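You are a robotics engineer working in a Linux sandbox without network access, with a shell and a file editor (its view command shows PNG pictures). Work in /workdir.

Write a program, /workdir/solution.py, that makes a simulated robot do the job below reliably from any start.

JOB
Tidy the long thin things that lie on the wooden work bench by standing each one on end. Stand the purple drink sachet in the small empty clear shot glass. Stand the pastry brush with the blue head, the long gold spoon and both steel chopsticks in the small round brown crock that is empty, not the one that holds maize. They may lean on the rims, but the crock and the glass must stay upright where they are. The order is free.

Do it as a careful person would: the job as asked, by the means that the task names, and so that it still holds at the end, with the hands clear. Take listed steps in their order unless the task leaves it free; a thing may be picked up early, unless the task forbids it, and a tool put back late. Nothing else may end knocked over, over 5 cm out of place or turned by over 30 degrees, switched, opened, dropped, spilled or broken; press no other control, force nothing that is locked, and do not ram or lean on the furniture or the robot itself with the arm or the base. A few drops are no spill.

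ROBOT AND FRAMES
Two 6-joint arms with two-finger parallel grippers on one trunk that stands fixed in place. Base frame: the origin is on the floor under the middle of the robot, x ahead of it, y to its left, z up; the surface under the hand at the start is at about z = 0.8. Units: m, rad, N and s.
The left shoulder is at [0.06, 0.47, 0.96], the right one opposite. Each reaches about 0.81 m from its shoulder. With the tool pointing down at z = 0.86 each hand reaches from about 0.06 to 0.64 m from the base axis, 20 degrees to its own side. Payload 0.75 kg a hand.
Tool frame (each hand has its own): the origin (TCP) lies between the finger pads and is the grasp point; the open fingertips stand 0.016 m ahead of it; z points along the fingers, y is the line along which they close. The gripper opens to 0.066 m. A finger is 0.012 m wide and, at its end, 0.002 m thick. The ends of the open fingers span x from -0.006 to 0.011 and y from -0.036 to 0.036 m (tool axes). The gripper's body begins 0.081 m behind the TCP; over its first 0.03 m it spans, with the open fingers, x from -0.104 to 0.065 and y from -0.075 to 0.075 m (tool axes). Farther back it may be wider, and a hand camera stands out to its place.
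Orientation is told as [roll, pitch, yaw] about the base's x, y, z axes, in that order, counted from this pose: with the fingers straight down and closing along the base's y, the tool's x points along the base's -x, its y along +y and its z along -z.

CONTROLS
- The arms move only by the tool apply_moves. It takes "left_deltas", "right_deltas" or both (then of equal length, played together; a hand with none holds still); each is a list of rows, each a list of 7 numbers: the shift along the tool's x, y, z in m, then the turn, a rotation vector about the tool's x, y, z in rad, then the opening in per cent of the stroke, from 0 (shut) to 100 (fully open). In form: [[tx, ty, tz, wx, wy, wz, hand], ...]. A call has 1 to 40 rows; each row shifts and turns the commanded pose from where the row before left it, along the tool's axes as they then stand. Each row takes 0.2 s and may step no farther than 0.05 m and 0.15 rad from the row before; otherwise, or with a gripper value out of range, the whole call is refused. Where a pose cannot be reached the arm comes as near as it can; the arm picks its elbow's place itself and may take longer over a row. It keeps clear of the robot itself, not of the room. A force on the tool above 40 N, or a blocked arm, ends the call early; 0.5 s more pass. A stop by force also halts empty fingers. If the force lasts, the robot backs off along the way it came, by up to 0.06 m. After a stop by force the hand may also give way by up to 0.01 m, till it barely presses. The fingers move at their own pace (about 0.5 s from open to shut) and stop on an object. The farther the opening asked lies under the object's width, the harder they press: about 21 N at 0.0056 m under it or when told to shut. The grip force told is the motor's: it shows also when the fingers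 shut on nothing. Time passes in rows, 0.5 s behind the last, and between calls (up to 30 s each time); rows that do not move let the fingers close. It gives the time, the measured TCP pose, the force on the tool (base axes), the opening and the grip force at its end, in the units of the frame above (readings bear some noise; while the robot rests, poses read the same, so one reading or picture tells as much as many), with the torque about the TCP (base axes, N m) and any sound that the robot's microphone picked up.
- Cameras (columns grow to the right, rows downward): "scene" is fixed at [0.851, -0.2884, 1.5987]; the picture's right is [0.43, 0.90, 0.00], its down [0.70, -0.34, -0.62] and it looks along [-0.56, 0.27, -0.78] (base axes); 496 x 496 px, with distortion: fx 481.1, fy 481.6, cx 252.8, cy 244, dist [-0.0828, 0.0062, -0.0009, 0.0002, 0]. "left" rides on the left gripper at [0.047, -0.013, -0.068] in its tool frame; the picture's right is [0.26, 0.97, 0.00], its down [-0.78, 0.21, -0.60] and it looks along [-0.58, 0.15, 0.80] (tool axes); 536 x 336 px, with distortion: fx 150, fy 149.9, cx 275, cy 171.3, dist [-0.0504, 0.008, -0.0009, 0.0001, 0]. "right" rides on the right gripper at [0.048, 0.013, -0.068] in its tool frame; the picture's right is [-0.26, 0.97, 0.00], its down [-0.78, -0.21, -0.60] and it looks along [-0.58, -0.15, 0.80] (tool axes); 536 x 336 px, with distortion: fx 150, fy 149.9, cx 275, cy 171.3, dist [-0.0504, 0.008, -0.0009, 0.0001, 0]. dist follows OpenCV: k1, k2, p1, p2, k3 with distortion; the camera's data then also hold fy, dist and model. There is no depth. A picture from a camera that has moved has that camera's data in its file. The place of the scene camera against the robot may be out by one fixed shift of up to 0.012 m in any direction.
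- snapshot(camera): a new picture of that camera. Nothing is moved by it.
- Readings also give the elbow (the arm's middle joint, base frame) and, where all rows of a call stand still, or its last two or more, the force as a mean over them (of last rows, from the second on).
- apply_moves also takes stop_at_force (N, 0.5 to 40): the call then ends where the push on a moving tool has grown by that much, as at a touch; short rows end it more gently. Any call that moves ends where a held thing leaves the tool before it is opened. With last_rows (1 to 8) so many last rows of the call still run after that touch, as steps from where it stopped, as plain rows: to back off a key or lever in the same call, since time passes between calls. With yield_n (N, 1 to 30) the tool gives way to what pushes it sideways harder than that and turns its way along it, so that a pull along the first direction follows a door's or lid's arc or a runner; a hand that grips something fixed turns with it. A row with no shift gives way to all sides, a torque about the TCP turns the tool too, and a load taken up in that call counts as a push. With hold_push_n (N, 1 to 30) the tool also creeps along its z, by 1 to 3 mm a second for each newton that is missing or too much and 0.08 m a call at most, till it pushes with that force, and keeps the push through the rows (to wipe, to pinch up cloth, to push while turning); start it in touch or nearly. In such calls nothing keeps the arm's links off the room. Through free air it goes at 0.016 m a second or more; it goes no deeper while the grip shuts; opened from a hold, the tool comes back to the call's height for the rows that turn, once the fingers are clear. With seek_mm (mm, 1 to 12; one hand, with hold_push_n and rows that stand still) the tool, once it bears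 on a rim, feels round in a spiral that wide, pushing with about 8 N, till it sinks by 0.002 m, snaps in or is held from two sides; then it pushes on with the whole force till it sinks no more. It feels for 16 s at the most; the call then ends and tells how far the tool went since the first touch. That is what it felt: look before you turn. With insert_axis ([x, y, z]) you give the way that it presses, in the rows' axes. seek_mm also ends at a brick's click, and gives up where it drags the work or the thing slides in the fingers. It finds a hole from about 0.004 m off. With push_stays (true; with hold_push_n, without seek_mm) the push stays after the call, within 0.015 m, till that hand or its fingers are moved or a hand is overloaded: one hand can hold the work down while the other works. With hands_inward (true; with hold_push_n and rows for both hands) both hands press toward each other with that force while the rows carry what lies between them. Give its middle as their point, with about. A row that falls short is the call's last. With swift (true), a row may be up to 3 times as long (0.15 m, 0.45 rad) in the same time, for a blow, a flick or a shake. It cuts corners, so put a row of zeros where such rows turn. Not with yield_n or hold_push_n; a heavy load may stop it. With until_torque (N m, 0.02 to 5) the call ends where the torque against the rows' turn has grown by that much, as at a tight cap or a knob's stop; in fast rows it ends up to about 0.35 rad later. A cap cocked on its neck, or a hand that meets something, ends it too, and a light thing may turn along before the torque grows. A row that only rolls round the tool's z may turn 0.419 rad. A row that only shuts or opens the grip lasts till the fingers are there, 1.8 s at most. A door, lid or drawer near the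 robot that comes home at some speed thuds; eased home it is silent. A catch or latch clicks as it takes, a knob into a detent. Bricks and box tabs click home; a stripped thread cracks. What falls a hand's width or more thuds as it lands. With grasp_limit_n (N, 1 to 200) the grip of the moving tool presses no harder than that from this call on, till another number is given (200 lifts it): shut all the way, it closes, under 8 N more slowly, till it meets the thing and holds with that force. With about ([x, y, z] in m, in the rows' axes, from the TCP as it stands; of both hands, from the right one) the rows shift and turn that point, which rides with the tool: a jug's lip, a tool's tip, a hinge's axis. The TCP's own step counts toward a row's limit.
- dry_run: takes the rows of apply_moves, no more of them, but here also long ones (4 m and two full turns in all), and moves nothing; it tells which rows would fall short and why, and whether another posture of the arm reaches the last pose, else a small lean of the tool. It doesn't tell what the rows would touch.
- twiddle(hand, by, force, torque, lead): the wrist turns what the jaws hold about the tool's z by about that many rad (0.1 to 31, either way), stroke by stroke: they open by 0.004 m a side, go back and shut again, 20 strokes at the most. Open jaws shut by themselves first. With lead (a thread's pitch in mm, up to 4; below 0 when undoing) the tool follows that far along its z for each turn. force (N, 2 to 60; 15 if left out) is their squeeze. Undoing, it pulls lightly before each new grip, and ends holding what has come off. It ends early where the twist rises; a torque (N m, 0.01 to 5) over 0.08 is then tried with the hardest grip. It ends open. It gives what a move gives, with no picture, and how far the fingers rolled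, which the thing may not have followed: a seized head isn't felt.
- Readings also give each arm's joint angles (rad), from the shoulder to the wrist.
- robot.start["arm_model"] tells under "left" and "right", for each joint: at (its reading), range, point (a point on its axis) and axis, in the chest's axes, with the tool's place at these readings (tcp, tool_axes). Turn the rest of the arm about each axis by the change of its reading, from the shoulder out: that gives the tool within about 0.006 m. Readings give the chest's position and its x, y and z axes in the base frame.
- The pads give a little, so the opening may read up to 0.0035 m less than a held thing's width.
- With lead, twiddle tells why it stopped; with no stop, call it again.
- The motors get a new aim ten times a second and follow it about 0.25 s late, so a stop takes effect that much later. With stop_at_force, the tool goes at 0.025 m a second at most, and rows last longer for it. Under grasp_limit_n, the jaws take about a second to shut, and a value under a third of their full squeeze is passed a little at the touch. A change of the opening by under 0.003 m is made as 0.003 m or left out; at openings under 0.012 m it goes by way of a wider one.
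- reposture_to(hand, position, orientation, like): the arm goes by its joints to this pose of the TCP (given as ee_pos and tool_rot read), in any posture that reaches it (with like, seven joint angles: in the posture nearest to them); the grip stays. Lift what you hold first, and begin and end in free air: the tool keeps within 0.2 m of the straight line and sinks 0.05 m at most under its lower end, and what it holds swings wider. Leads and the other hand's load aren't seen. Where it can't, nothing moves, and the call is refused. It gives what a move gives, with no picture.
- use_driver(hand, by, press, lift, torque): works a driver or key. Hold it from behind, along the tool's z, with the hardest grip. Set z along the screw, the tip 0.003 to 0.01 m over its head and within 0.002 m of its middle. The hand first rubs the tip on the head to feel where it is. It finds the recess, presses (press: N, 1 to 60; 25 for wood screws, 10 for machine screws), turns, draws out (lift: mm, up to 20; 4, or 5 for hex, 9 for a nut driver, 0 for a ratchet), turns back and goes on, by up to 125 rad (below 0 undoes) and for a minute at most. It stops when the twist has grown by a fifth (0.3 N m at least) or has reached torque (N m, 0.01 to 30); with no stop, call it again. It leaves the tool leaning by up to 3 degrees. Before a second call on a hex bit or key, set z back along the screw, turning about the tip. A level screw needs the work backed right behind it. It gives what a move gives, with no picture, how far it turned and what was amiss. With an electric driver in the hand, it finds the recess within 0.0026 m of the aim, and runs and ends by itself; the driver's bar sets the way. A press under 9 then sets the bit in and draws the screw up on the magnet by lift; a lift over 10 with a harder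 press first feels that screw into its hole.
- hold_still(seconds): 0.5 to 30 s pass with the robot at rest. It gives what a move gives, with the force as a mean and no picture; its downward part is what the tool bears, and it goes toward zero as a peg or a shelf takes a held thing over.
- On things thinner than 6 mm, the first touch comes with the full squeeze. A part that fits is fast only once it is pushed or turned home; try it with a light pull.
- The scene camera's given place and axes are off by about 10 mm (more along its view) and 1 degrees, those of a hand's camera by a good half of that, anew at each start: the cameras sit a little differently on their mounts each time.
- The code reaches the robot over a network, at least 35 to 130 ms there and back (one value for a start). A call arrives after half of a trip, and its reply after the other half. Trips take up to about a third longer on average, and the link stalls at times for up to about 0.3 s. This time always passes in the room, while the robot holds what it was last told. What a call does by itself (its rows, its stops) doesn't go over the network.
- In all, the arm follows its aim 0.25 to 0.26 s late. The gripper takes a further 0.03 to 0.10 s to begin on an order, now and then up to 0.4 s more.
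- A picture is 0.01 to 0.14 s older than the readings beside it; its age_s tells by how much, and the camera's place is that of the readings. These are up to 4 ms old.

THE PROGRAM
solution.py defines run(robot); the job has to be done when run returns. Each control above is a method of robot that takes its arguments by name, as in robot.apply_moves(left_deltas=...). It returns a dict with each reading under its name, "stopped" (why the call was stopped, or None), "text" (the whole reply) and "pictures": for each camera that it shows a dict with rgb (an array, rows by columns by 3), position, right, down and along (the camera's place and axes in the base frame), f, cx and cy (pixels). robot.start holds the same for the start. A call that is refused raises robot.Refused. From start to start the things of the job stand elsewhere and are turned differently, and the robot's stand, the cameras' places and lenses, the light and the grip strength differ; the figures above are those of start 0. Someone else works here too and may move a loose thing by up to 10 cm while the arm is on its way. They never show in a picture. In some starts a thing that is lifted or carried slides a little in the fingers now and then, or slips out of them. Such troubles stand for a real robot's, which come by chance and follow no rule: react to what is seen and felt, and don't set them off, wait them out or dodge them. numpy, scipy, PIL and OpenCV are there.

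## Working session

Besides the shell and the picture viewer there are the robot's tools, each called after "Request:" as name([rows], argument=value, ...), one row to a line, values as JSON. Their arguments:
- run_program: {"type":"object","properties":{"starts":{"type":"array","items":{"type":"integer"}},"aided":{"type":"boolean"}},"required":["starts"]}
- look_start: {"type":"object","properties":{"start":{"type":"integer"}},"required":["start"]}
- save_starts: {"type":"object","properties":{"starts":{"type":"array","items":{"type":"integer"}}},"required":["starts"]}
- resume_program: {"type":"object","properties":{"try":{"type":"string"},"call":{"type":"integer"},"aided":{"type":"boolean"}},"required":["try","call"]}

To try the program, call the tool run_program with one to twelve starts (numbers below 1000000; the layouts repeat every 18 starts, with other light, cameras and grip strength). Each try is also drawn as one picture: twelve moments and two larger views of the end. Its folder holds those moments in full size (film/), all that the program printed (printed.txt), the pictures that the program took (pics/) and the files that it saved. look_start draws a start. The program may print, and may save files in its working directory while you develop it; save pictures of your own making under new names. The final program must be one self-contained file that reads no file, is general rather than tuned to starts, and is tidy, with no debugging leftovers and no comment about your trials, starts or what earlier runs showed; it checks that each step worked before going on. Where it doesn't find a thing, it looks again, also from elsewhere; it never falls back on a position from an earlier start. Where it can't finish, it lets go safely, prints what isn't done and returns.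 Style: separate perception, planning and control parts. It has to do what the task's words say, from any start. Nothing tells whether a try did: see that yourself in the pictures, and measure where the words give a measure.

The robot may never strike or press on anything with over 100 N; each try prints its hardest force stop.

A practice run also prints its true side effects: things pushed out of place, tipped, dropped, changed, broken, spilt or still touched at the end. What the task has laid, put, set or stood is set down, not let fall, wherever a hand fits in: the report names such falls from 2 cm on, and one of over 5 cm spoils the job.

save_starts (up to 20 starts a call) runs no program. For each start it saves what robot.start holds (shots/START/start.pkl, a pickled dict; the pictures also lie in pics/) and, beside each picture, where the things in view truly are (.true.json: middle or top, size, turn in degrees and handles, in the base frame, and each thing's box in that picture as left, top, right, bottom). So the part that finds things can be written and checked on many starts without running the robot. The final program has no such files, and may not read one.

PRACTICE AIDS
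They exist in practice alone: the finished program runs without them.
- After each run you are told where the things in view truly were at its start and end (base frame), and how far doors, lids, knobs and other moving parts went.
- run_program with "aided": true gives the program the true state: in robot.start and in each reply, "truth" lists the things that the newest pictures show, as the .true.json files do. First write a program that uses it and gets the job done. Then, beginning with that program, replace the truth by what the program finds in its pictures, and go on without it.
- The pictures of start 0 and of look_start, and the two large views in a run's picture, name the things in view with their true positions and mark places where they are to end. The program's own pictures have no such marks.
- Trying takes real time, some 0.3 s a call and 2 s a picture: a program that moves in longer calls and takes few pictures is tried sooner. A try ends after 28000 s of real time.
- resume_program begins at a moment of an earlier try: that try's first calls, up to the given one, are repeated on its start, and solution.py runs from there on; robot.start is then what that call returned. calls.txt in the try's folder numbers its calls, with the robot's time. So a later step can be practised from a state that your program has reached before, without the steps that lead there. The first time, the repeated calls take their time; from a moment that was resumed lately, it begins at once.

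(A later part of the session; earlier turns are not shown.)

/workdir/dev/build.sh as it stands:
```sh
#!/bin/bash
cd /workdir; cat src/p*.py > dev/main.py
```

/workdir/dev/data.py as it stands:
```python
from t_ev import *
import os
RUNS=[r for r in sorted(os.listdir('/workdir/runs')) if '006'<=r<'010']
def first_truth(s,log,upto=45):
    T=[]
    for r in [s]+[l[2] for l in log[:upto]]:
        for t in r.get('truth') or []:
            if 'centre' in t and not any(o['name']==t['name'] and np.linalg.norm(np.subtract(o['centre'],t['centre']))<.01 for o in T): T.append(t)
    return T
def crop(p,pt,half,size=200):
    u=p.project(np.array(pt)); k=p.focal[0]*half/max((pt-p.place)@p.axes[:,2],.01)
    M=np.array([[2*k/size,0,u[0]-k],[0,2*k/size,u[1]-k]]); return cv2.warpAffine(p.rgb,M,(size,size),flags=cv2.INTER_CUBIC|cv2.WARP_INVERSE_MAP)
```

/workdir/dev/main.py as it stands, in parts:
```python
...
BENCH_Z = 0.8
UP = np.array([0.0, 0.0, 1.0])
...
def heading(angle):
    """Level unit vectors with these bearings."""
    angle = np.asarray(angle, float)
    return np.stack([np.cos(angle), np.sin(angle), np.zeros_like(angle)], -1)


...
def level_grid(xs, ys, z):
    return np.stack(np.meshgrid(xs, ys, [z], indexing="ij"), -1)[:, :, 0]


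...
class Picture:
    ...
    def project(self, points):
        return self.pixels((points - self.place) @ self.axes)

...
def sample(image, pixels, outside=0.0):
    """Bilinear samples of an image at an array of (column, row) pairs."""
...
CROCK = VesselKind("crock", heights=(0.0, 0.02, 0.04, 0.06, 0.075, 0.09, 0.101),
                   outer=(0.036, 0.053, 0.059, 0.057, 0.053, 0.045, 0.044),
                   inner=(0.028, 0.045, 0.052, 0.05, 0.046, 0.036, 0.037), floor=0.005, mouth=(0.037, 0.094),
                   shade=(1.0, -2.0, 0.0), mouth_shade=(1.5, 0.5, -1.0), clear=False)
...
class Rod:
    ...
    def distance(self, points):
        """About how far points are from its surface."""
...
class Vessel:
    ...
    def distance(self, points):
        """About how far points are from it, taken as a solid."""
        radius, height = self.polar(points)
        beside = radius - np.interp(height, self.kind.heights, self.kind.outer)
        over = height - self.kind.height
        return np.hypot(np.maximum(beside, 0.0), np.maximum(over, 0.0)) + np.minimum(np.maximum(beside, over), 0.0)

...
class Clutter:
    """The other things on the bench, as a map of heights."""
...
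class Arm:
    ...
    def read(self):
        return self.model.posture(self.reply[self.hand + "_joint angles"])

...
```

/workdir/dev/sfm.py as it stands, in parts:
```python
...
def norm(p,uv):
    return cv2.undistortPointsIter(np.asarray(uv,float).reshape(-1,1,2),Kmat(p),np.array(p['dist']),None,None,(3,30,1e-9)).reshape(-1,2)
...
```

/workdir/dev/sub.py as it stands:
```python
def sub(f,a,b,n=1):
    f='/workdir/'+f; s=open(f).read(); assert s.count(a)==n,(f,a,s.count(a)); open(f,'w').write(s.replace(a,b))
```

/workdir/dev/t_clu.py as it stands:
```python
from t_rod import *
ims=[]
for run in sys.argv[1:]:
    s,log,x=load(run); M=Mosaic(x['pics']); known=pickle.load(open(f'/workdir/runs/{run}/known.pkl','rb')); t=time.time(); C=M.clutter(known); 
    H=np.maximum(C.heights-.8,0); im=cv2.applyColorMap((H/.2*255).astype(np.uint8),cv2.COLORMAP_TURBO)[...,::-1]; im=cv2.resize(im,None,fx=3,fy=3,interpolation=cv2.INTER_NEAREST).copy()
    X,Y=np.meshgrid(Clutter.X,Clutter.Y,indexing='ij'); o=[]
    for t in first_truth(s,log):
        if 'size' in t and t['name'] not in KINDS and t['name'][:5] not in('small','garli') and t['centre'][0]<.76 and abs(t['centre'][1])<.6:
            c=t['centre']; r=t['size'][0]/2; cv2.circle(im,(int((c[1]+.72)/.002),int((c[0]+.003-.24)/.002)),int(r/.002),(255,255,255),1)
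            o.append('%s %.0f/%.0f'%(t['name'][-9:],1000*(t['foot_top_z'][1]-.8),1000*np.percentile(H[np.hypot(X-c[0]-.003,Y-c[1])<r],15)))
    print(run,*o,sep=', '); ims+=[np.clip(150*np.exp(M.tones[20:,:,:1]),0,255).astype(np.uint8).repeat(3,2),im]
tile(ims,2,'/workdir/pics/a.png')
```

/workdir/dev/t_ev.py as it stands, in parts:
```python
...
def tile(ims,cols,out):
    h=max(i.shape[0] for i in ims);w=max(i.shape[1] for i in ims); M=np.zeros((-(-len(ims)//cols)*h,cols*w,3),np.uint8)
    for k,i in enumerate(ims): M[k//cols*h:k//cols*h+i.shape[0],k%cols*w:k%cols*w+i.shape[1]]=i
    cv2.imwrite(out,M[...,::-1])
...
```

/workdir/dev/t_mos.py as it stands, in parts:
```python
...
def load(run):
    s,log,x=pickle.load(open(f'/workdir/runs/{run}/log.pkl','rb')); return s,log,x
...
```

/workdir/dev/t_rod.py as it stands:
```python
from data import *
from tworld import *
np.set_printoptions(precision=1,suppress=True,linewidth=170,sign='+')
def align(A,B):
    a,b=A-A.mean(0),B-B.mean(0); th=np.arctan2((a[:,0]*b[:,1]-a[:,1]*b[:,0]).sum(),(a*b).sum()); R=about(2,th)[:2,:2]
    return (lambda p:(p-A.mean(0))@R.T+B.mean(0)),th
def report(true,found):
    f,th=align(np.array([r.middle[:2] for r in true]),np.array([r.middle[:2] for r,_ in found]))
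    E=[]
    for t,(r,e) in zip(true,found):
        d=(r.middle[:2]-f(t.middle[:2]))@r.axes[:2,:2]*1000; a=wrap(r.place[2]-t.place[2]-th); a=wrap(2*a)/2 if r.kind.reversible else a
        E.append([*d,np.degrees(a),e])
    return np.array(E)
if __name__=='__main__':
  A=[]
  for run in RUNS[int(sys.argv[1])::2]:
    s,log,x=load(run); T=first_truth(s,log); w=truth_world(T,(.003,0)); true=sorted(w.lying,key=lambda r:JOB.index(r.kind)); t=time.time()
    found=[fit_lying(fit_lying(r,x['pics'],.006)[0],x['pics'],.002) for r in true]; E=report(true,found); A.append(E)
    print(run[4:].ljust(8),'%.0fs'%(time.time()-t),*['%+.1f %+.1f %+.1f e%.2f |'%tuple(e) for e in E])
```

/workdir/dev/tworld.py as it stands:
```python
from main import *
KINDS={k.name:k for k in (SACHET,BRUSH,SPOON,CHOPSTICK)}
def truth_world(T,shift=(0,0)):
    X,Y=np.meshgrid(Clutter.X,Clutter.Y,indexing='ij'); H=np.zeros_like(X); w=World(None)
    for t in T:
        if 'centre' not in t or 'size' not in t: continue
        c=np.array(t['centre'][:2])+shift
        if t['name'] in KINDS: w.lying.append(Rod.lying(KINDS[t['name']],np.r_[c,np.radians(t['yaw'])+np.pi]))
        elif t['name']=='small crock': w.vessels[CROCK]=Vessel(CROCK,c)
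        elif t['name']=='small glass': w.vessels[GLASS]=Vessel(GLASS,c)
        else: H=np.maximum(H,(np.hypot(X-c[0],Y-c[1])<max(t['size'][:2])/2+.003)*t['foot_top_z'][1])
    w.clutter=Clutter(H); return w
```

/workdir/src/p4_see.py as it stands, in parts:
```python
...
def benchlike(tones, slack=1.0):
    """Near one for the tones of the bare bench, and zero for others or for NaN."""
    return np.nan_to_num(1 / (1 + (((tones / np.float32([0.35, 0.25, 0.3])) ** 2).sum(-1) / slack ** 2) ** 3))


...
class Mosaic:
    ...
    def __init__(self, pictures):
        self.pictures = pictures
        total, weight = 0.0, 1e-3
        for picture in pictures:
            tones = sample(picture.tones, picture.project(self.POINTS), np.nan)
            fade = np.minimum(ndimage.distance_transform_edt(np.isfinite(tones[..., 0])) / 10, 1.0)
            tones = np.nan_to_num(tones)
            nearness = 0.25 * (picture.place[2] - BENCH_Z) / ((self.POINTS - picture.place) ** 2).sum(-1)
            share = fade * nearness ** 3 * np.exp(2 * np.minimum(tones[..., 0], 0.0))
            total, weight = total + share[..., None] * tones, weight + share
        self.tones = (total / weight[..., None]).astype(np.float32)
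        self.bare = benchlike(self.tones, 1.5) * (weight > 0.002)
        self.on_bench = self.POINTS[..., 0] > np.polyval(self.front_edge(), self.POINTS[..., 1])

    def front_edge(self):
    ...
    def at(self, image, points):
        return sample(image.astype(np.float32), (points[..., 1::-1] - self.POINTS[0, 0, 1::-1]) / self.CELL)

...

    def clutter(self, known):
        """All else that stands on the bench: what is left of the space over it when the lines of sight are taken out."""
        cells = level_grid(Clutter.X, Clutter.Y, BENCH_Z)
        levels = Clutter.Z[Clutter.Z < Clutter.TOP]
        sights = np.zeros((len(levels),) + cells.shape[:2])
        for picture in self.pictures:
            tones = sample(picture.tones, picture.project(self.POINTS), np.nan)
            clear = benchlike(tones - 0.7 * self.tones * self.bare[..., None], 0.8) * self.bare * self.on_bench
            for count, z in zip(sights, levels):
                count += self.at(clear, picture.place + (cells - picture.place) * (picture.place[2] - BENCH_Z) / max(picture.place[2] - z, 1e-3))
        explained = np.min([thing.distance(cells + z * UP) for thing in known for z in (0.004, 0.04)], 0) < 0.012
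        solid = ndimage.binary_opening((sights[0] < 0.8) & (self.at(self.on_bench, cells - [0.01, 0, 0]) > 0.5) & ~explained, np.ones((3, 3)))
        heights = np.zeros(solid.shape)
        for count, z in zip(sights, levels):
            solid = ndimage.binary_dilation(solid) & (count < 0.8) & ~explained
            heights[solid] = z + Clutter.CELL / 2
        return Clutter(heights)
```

View /workdir/pics/a.png

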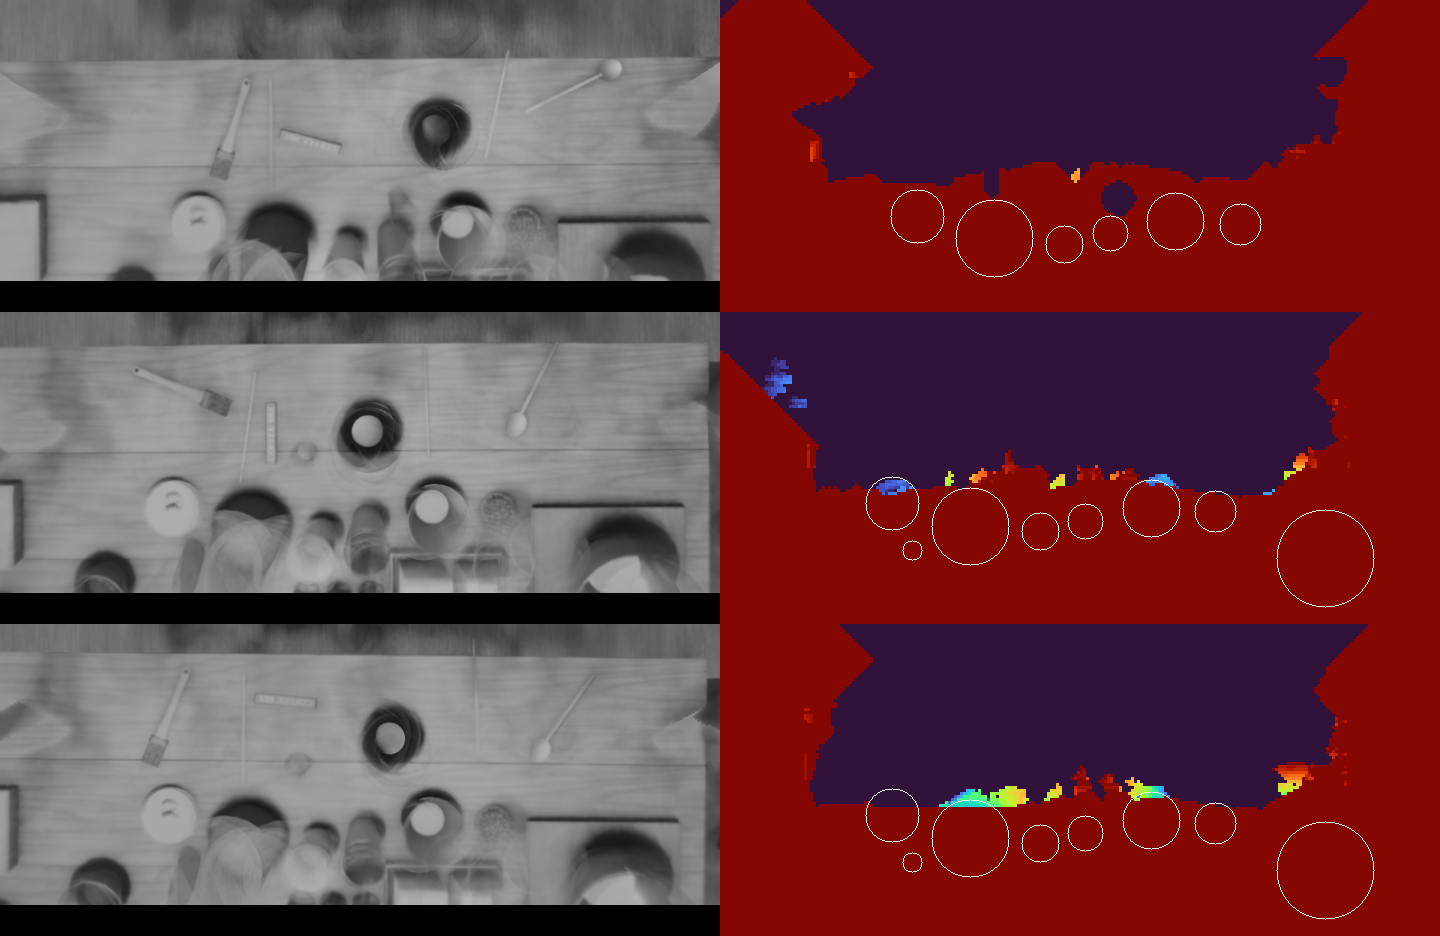

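```bash
cd /workdir && python3 - <<'E'
s=open('src/p4_see.py').read()
i=s.index('    def clutter(self, known):')
s=s[:i]+'''    def clutter(self, known):
        """All else on the bench: whatever doesn't look bare, taken to be the taller the farther back it lies."""
        solid = self.on_bench & (benchlike(self.tones * [0.7, 1.0, 1.0]) < 0.5)
        for thing in known:
            solid &= thing.distance(self.POINTS + 0.02 * UP) > 0.025
        solid = ndimage.binary_opening(solid, np.ones((7, 7))) | (self.POINTS[..., 0] > 0.72)
        narrow = ndimage.distance_transform_edt(~solid) * self.CELL < 0.05
        depth = ndimage.distance_transform_edt(narrow) * self.CELL - 0.05
        heights = (depth > -0.008) * np.interp(depth, [0.04, 0.09], [BENCH_Z + 0.09, BENCH_Z + 0.2])
        return Clutter(self.at(heights, np.minimum(level_grid(Clutter.X, Clutter.Y, 0.0), self.POINTS[-2, -2])))
'''
open('src/p4_see.py','w').write(s)
E
sh dev/build.sh; cd dev; python3 t_clu.py 009_start113 009_start107 009_start110 008_start101 006_start0
```

```text
009_start113, wine bowl 46/90, uring cup 100/90, ne mortar 86/90, steel cup 78/90, tea cup 66/90, ish plate 19/90
009_start107, wine bowl 46/90, ne mortar 86/90, steel cup 78/90, ish plate 19/90, en pestle 190/200, tea cup 66/90, uring cup 100/0, odle bowl 95/158
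009_start110, wine bowl 46/90, uring cup 100/0, steel cup 78/90, tea cup 66/90, ish plate 19/90, en pestle 190/200, ne mortar 86/90, odle bowl 95/152
008_start101, uring cup 100/0, wine bowl 46/90, steel cup 78/90, tea cup 66/90, ne mortar 86/90, ish plate 19/90, en pestle 190/200, odle bowl 95/148
006_start0, ne mortar 86/90, ish plate 19/90, en pestle 190/200, tea cup 66/90, wine bowl 46/90, steel cup 78/90, uring cup 100/0, odle bowl 95/144
```

View /workdir/pics/a.png

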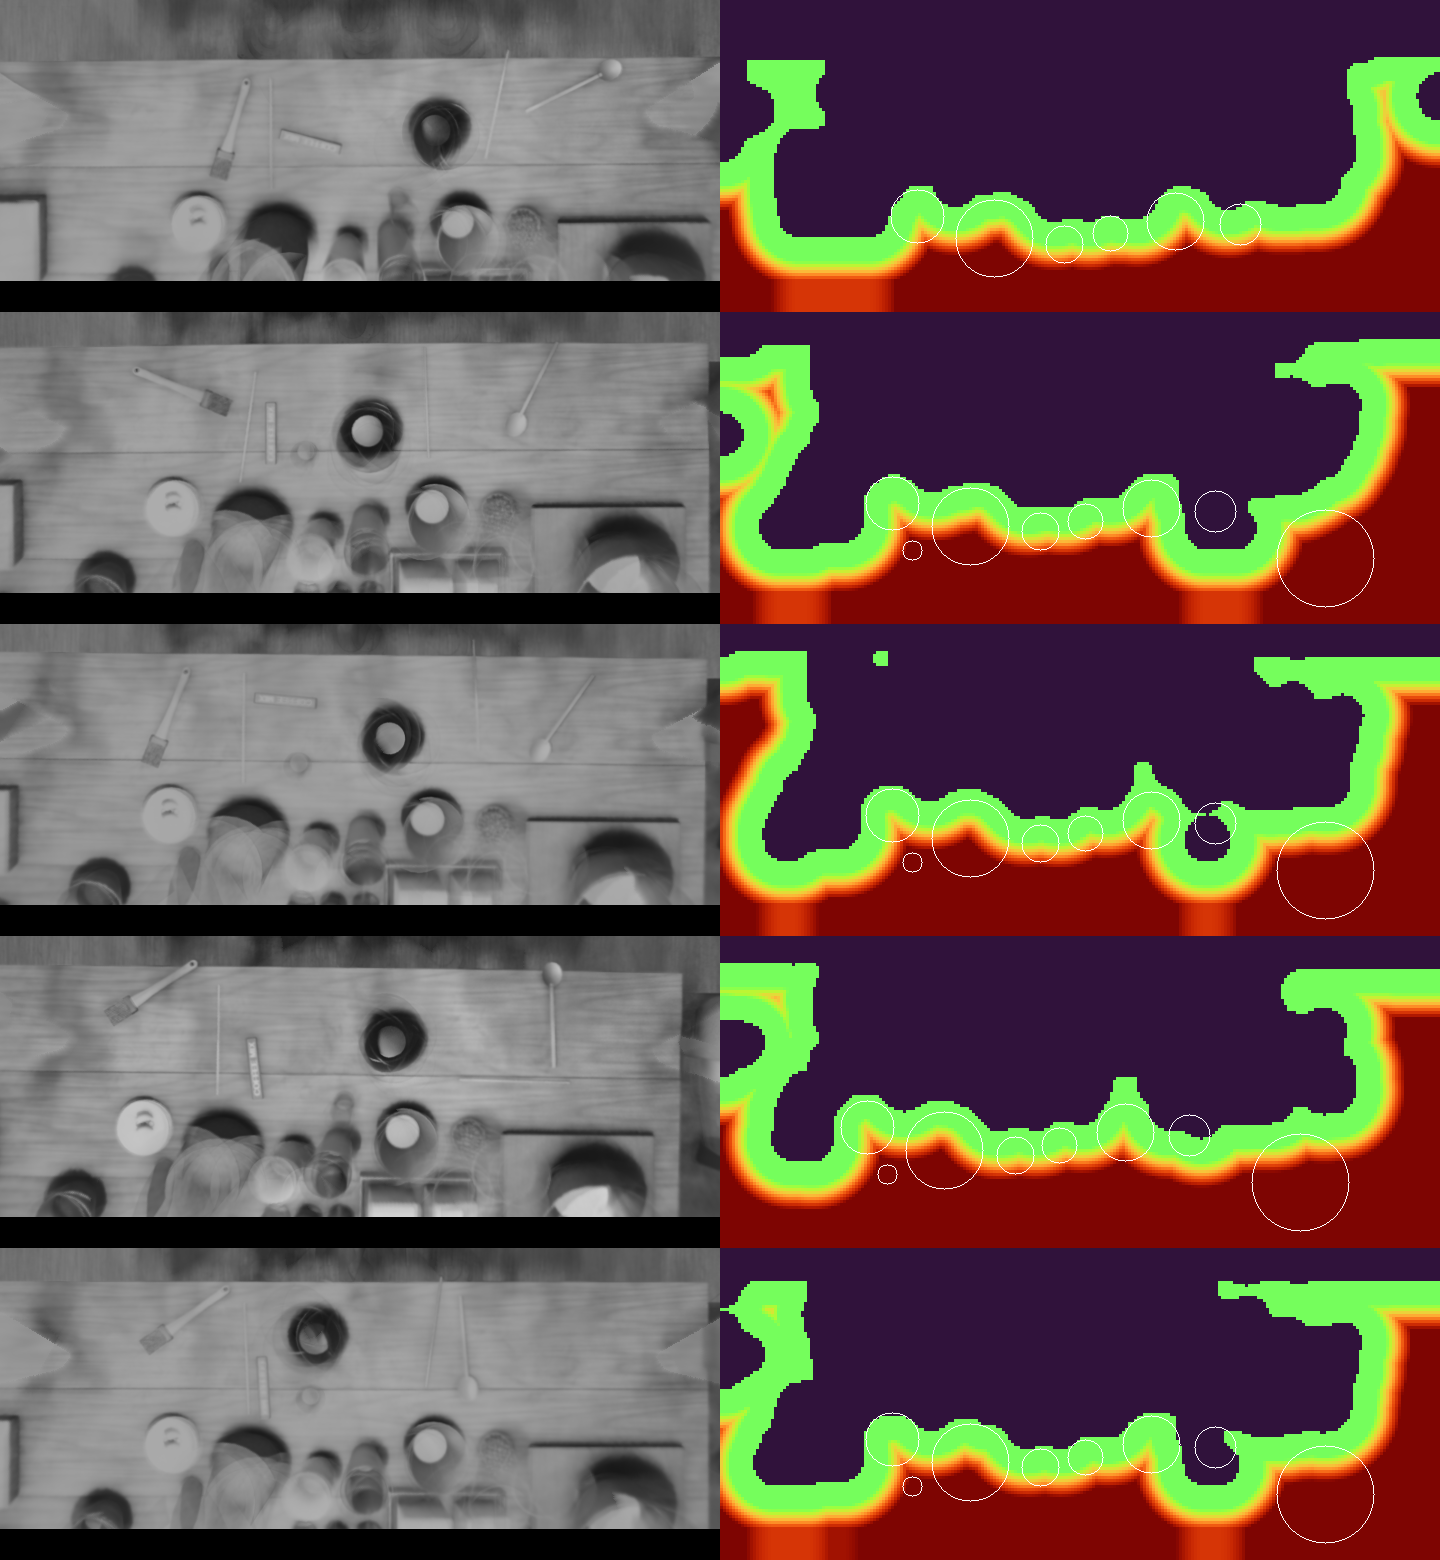

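```bash
cd /workdir && python3 - <<'E'
s=open('src/p4_see.py').read()
i=s.index('    def clutter(self, known):')
s=s[:i]+'''    def clutter(self, known):
        """All else on the bench: whatever doesn't look bare, taken to be the taller the farther back it lies."""
        counted = (self.bare * self.on_bench + 1e-3).astype(np.float32)[..., None]
        shade = ndimage.gaussian_filter(self.tones * counted, (15, 15, 0)) / ndimage.gaussian_filter(counted, (15, 15, 0))
        solid = self.on_bench & (benchlike(self.tones - shade, 0.6) < 0.5)
        for thing in known:
            solid &= thing.distance(self.POINTS + 0.02 * UP) > (0.04 if thing.kind is CROCK else 0.022)
        solid = ndimage.binary_opening(solid, np.ones((6, 6))) | (self.POINTS[..., 0] > 0.7)
        narrow = ndimage.distance_transform_edt(~solid) * self.CELL < 0.1
        depth = ndimage.distance_transform_edt(narrow) * self.CELL - 0.1
        heights = (depth > -0.008) * np.interp(depth, [0.04, 0.09], [BENCH_Z + 0.09, BENCH_Z + 0.2])
        return Clutter(self.at(heights, np.minimum(level_grid(Clutter.X, Clutter.Y, 0.0), self.POINTS[-2, -2])))
'''
open('src/p4_see.py','w').write(s)
E
sh dev/build.sh; cd dev; sed -i 's/ims+=\[np.clip(150\*np.exp(M.tones\[20:,:,:1\]),0,255).astype(np.uint8).repeat(3,2),im\]/g=np.clip(150*np.exp(M.tones[20:,:,:1]),0,255).astype(np.uint8).repeat(3,2); ims+=[cv2.resize((g*.6+im[:280]*.4).astype(np.uint8),None,fx=.7,fy=.7,interpolation=cv2.INTER_AREA)]/; s/tile(ims,2/tile(ims,3/; s/for run in sys.argv\[1:\]/for run in sys.argv[1:] or RUNS/; s/print(run,\*o,sep=.*); g=/g=/' t_clu.py; python3 t_clu.py
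```

```text
Traceback (most recent call last):
  File "/workdir/dev/t_clu.py", line 11, in <module>
    g=np.clip(150*np.exp(M.tones[20:,:,:1]),0,255).astype(np.uint8).repeat(3,2); ims+=[cv2.resize((g*.6+im[:280]*.4).astype(np.uint8),None,fx=.7,fy=.7,interpolation=cv2.INTER_AREA)]
                                                                                                   ~~~~^~~~~~~~~~~~
ValueError: operands could not be broadcast together with shapes (281,720,3) (280,720,3) 
```

View /workdir/pics/a.png

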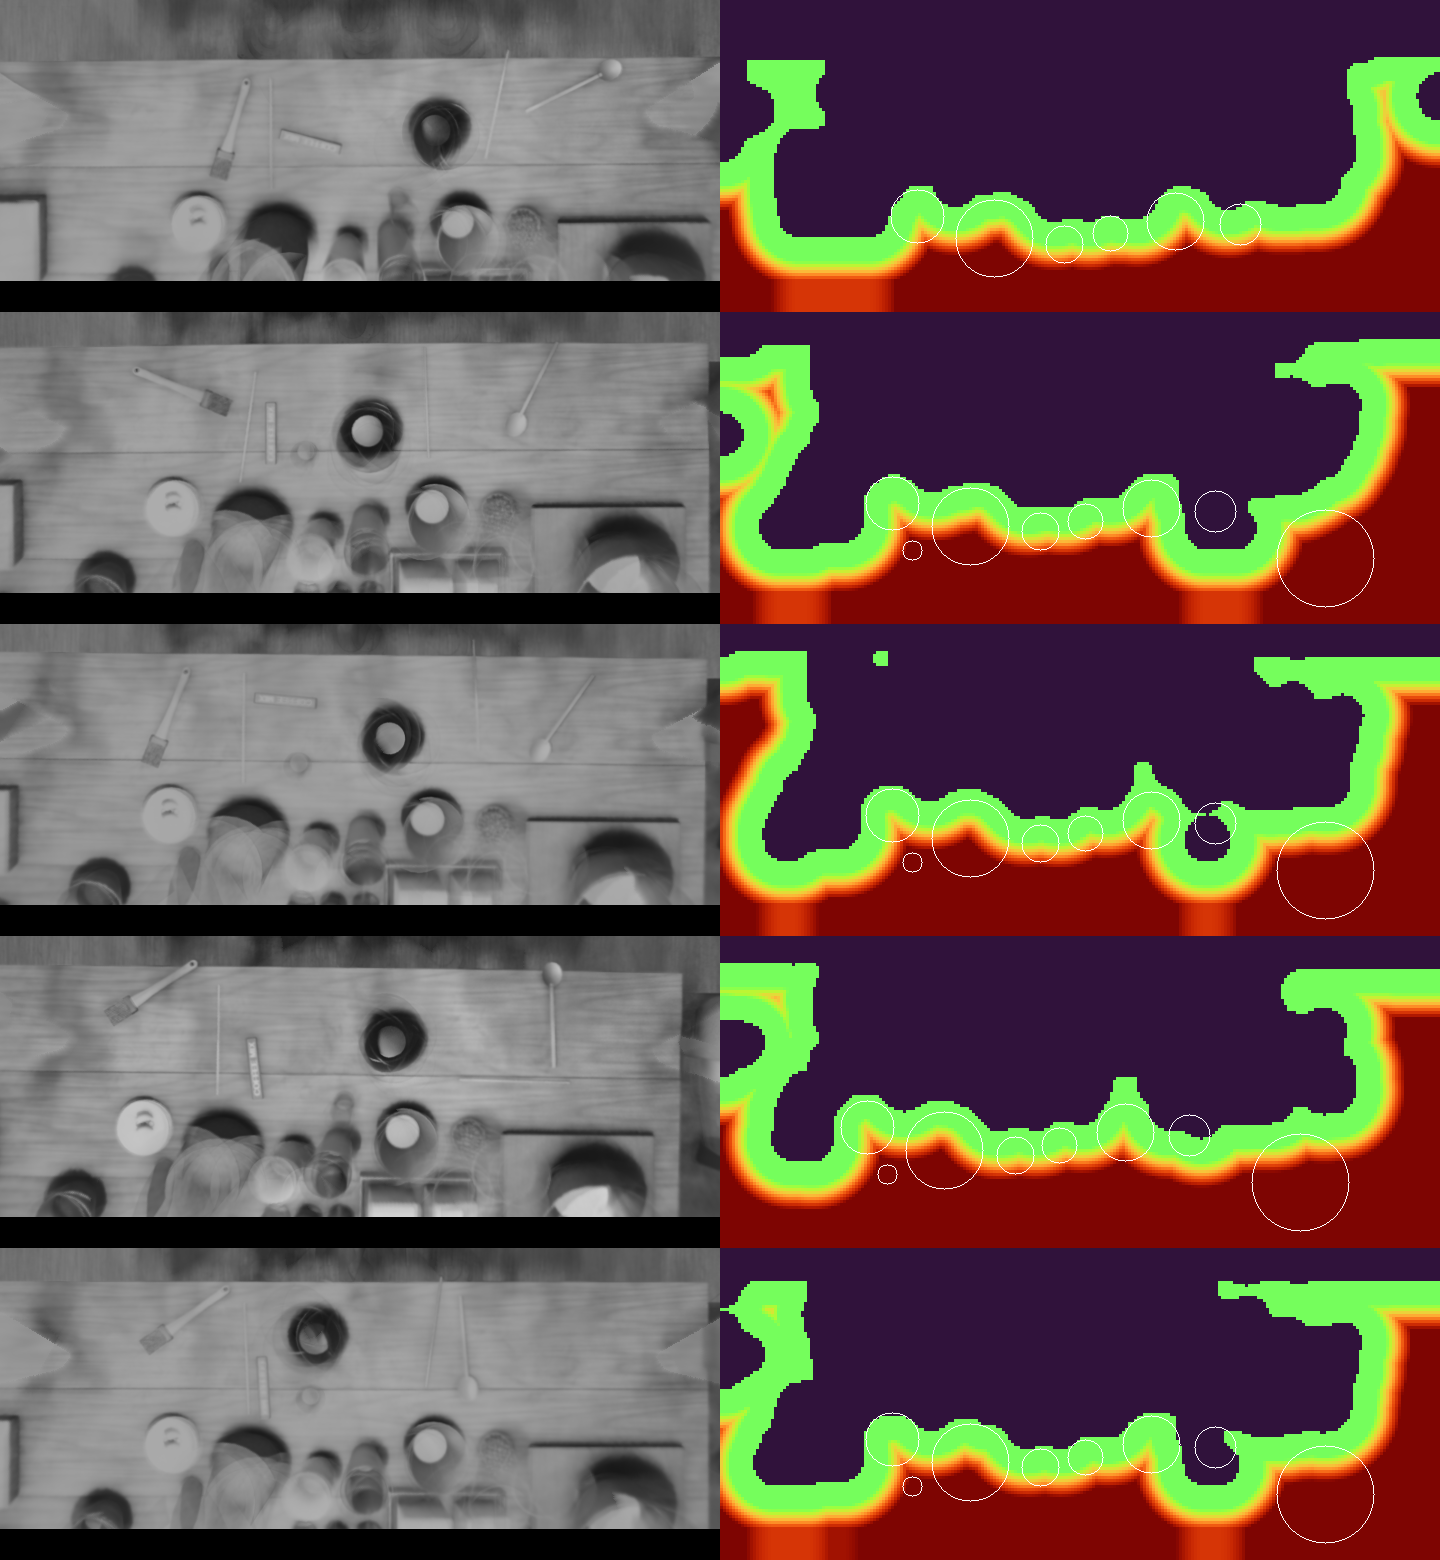

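```bash
cd /workdir/dev; sed -i 's/im\[:280\]/im[:281]/' t_clu.py; python3 t_clu.py
```

```text
(no output)
```

View /workdir/pics/a.png

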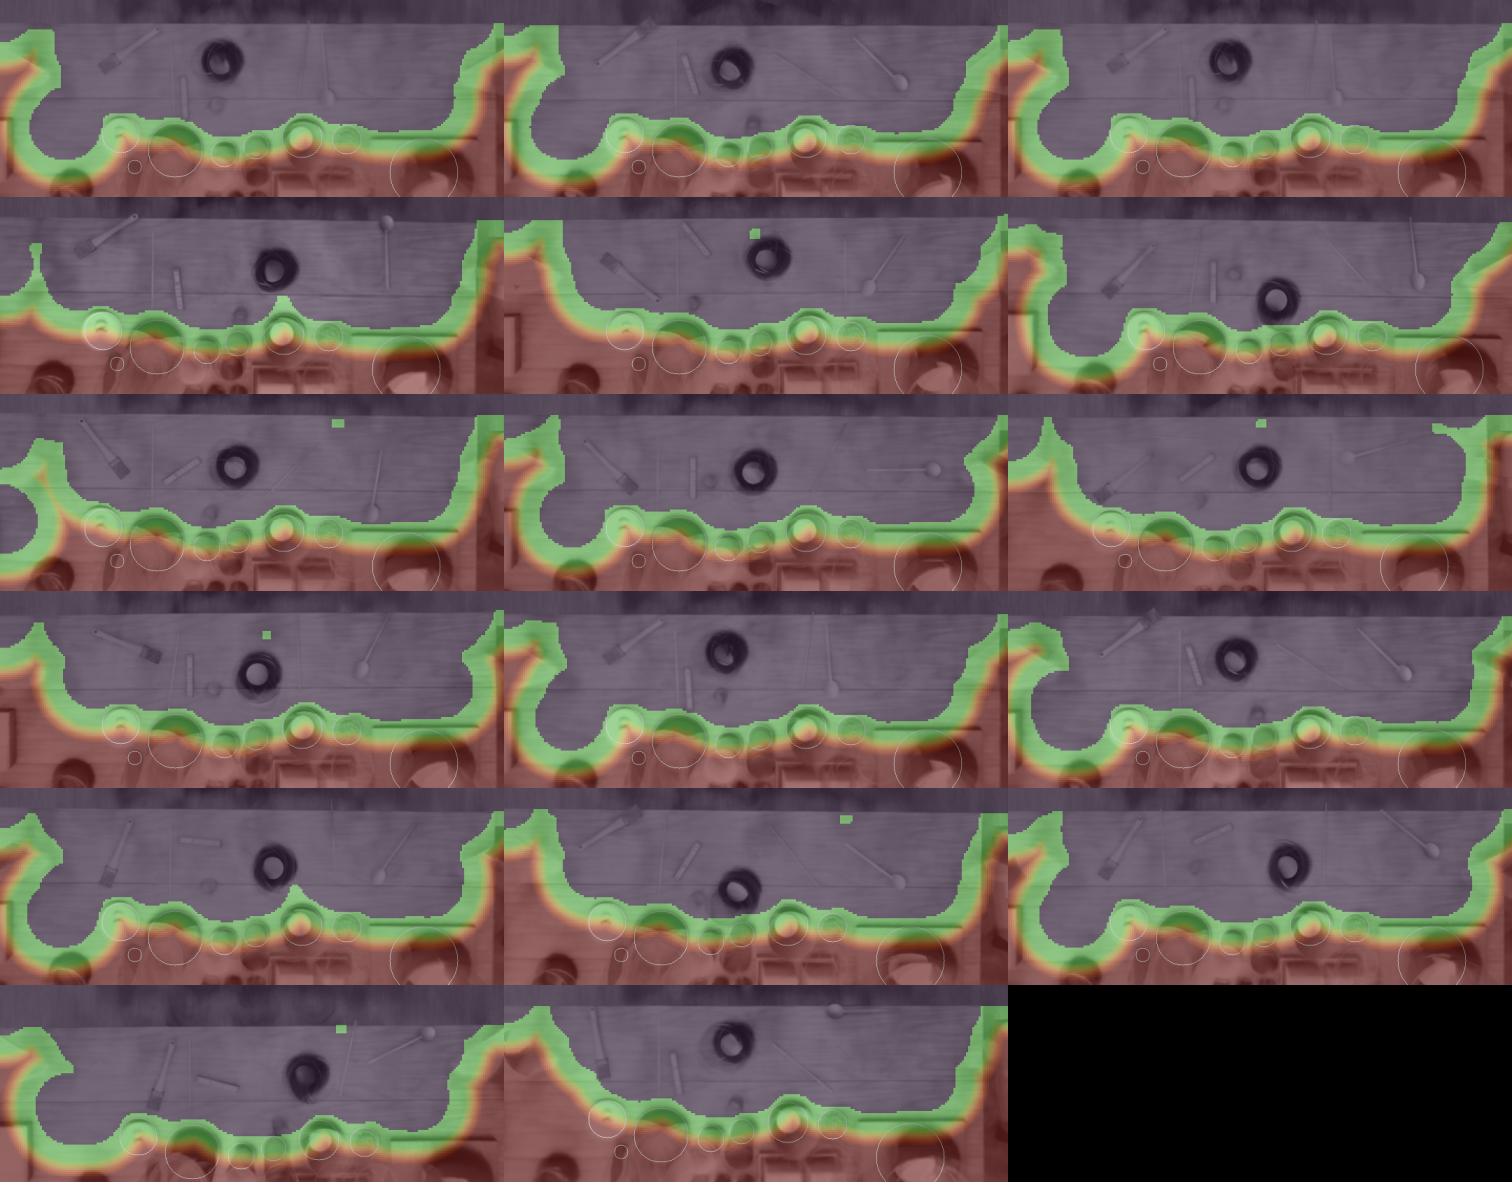

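```bash
cd /workdir && python3 - <<'E'
import sys; sys.path.insert(0,'dev')
from sub import sub
sub('src/p4_see.py','''        self.bare = benchlike(self.tones, 1.5) * (weight > 0.002)
''','''        self.bare = benchlike(self.tones, 1.5) * (weight > 0.002)
        self.well_seen = weight > 0.05
''')
sub('src/p4_see.py','''solid = self.on_bench & (benchlike(self.tones - shade, 0.6) < 0.5)''','''solid = self.on_bench & self.well_seen & (benchlike(self.tones - shade, 0.6) < 0.5)''')
sub('src/p4_see.py','''        solid = ndimage.binary_opening(solid, np.ones((6, 6))) | (self.POINTS[..., 0] > 0.7)
''','''        parts, _ = ndimage.label(ndimage.binary_opening(solid, np.ones((6, 6))))
        solid = (parts > 0) & (np.bincount(parts.ravel())[parts] * self.CELL ** 2 > 0.03 ** 2)
        solid |= self.on_bench & (np.abs(self.POINTS[..., :2]).max(-1) > 0.7)
''')
E
sh dev/build.sh; cd dev; sed -i 's/fx=.7,fy=.7/fx=.5,fy=.5/' t_clu.py; python3 t_clu.py
```

```text
(no output)
```

View /workdir/pics/a.png

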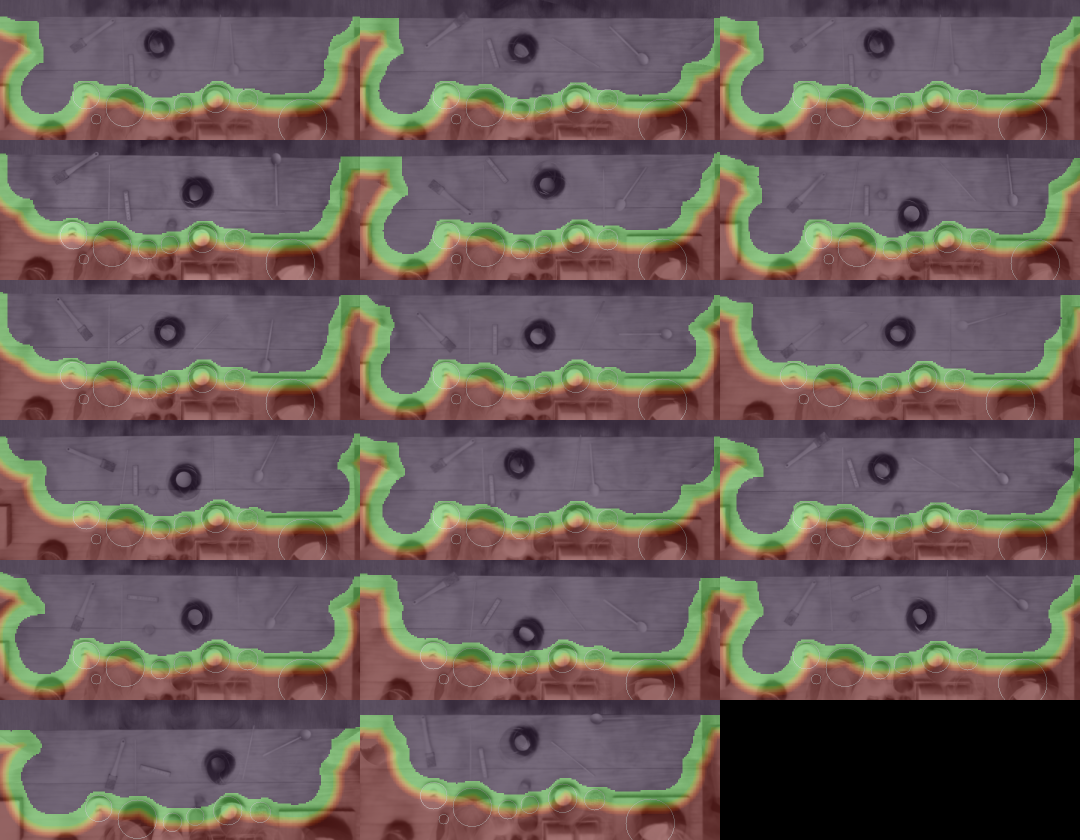

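```bash
cd /workdir && python3 - <<'E'
import sys; sys.path.insert(0,'dev')
from sub import sub
sub('src/p4_see.py','total, weight = 0.0, 1e-3\n        for picture in pictures:\n            tones','total, weight, views = 0.0, 1e-3, 0\n        for picture in pictures:\n            tones')
sub('src/p4_see.py','total, weight = total + share[..., None] * tones, weight + share\n','total, weight, views = total + share[..., None] * tones, weight + share, views + fade * (nearness > 0.3)\n')
sub('src/p4_see.py','weight > 0.05','views > 2.5')
E
sh dev/build.sh; cd dev; python3 t_clu.py
```

```text
(no output)
```

View /workdir/pics/a.png

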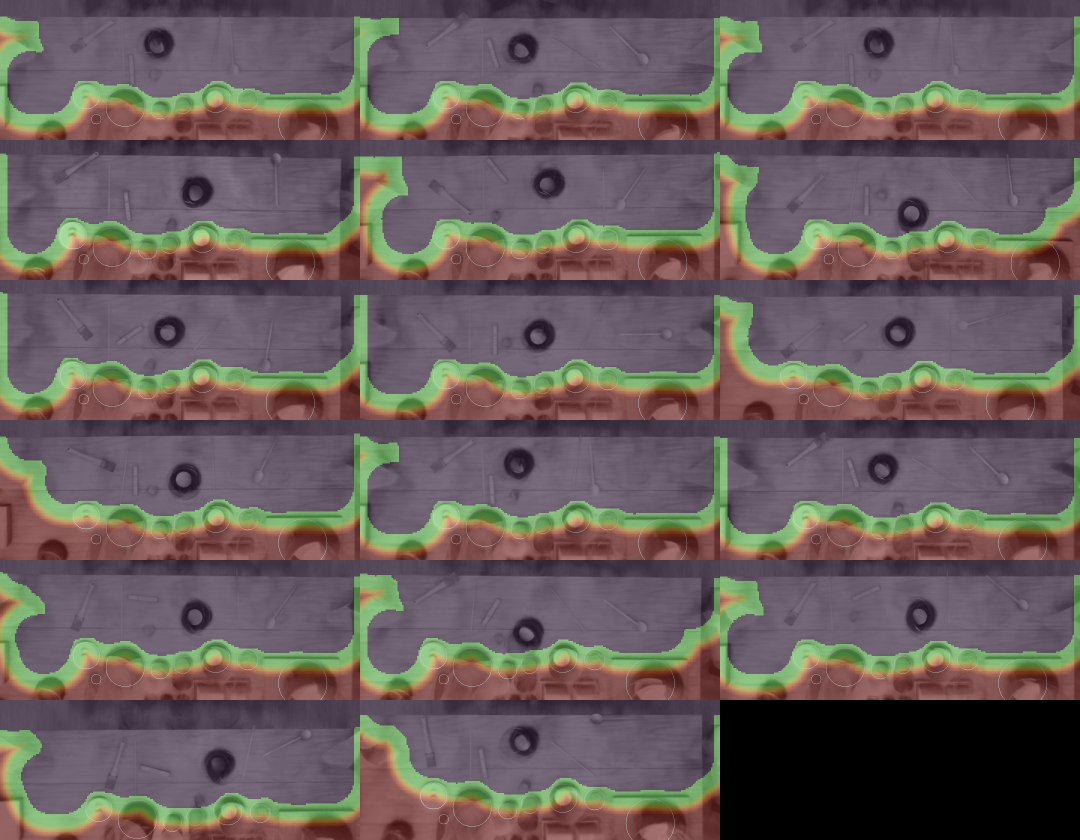

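```bash
cd /workdir; for r in runs/009_start1{07,08,09,10,11,12,14}; do grep -E "free" $r/printed.txt | sed 's/.*free//' | tr '\n' '|'; echo; done; cd dev; python3 - <<'E'
from t_rod import *
ims=[]
for run in RUNS[::3]:
    s,log,x=load(run); known=pickle.load(open(f'/workdir/runs/{run}/known.pkl','rb')); v=[k for k in known if k.kind is CROCK][0]
    P=np.r_[v.centre,.89]+np.multiply.outer([0.005,.015,.025],heading(np.arange(0,6.2,.5))).reshape(-1,3)
    T=np.concatenate([sample(p.tones,p.project(P),np.nan) for p in x['pics'] if np.linalg.norm(p.place-P[0])<.4]); T=T[np.isfinite(T[:,0])]
    print(run,len(T),*np.percentile(T,[10,50,90],axis=0).T.round(2).tolist())
    ps=sorted(x['pics'],key=lambda p:np.linalg.norm(p.place-P[0]))[:6]; ims+=[crop(p,P[0],.07,130) for p in ps]
tile(ims,12,'/workdir/pics/a.png')
s,log,x=load('009_start110'); tile([e[1][0].rgb for e in x['ev'] if e[0]=='held'][:4],2,'/workdir/pics/b.png')
E
```

```text
 [-3.  1.  6.]/[ 1. -8.] lean 24| [-2.  3.  2.]/[-0. -4.] lean 14| [-2. -1. -5.]/[-0.  5.] lean 17| [-10.  19. -36.]/[-9. 20.] lean 35| [-11.  -9. -38.]/[ 4. 22.] lean 35|
 [-3.  1.  5.]/[-4. -7.] lean 24| [-2. -4. -3.]/[ 0. -1.] lean 11| [-1.  0.  4.]/[ 2. -0.] lean 12| [ 10. -11. -55.]/[ 4. 32.] lean 47| [ -5.   3. -11.]/[-1. 10.] lean 25|
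 [-2. -0.  2.]/[ 1. -5.] lean 21| [-2.  4.  2.]/[ 0. -3.] lean 13| [-2. -1.  1.]/[-1.  1.] lean 13| [-11.   1. -39.]/[-1. 22.] lean 35| [ 3.  0. 15.]/[ 1. -7.] lean 9|
 [-3. -2.  4.]/[ 3. -4.] lean 21| [-2. -3.  1.]/[-1.  2.] lean 12| [-2. -2.  2.]/[1. 1.] lean 13| [-11.  -2. -36.]/[ 3. 19.] lean 35| [-12.  -0.  26.]/[ -0. -15.] lean 34|
 [-3. -1.  5.]/[ 2. -6.] lean 22| [-2.  2.  3.]/[ 1. -4.] lean 14| [-1. -2.  3.]/[-0. -0.] lean 12| [-4.  0. -8.]/[-2.  7.] lean 20| [-4. -1. -6.]/[3. 6.] lean 19|
 [-2.  1.  4.]/[-2. -8.] lean 24| [-1. -2.  7.]/[ 0. -2.] lean 8| [-0.  1.  9.]/[ 0. -4.] lean 8| [-12. -10. -33.]/[ 4. 19.] lean 35| [ -8.   3. -29.]/[-0. 17.] lean 30|
 [-3.  1.  5.]/[-1. -8.] lean 24| [-1. -2.  0.]/[ 1. -3.] lean 13| [-8.  6. 16.]/[ 1. -7.] lean 5| [-12.  15. -26.]/[-7. 15.] lean 29| [-5.  6. -4.]/[-1.  6.] lean 21|Traceback (most recent call last):
  File "<stdin>", line 4, in <module>
IndexError: list index out of range
```

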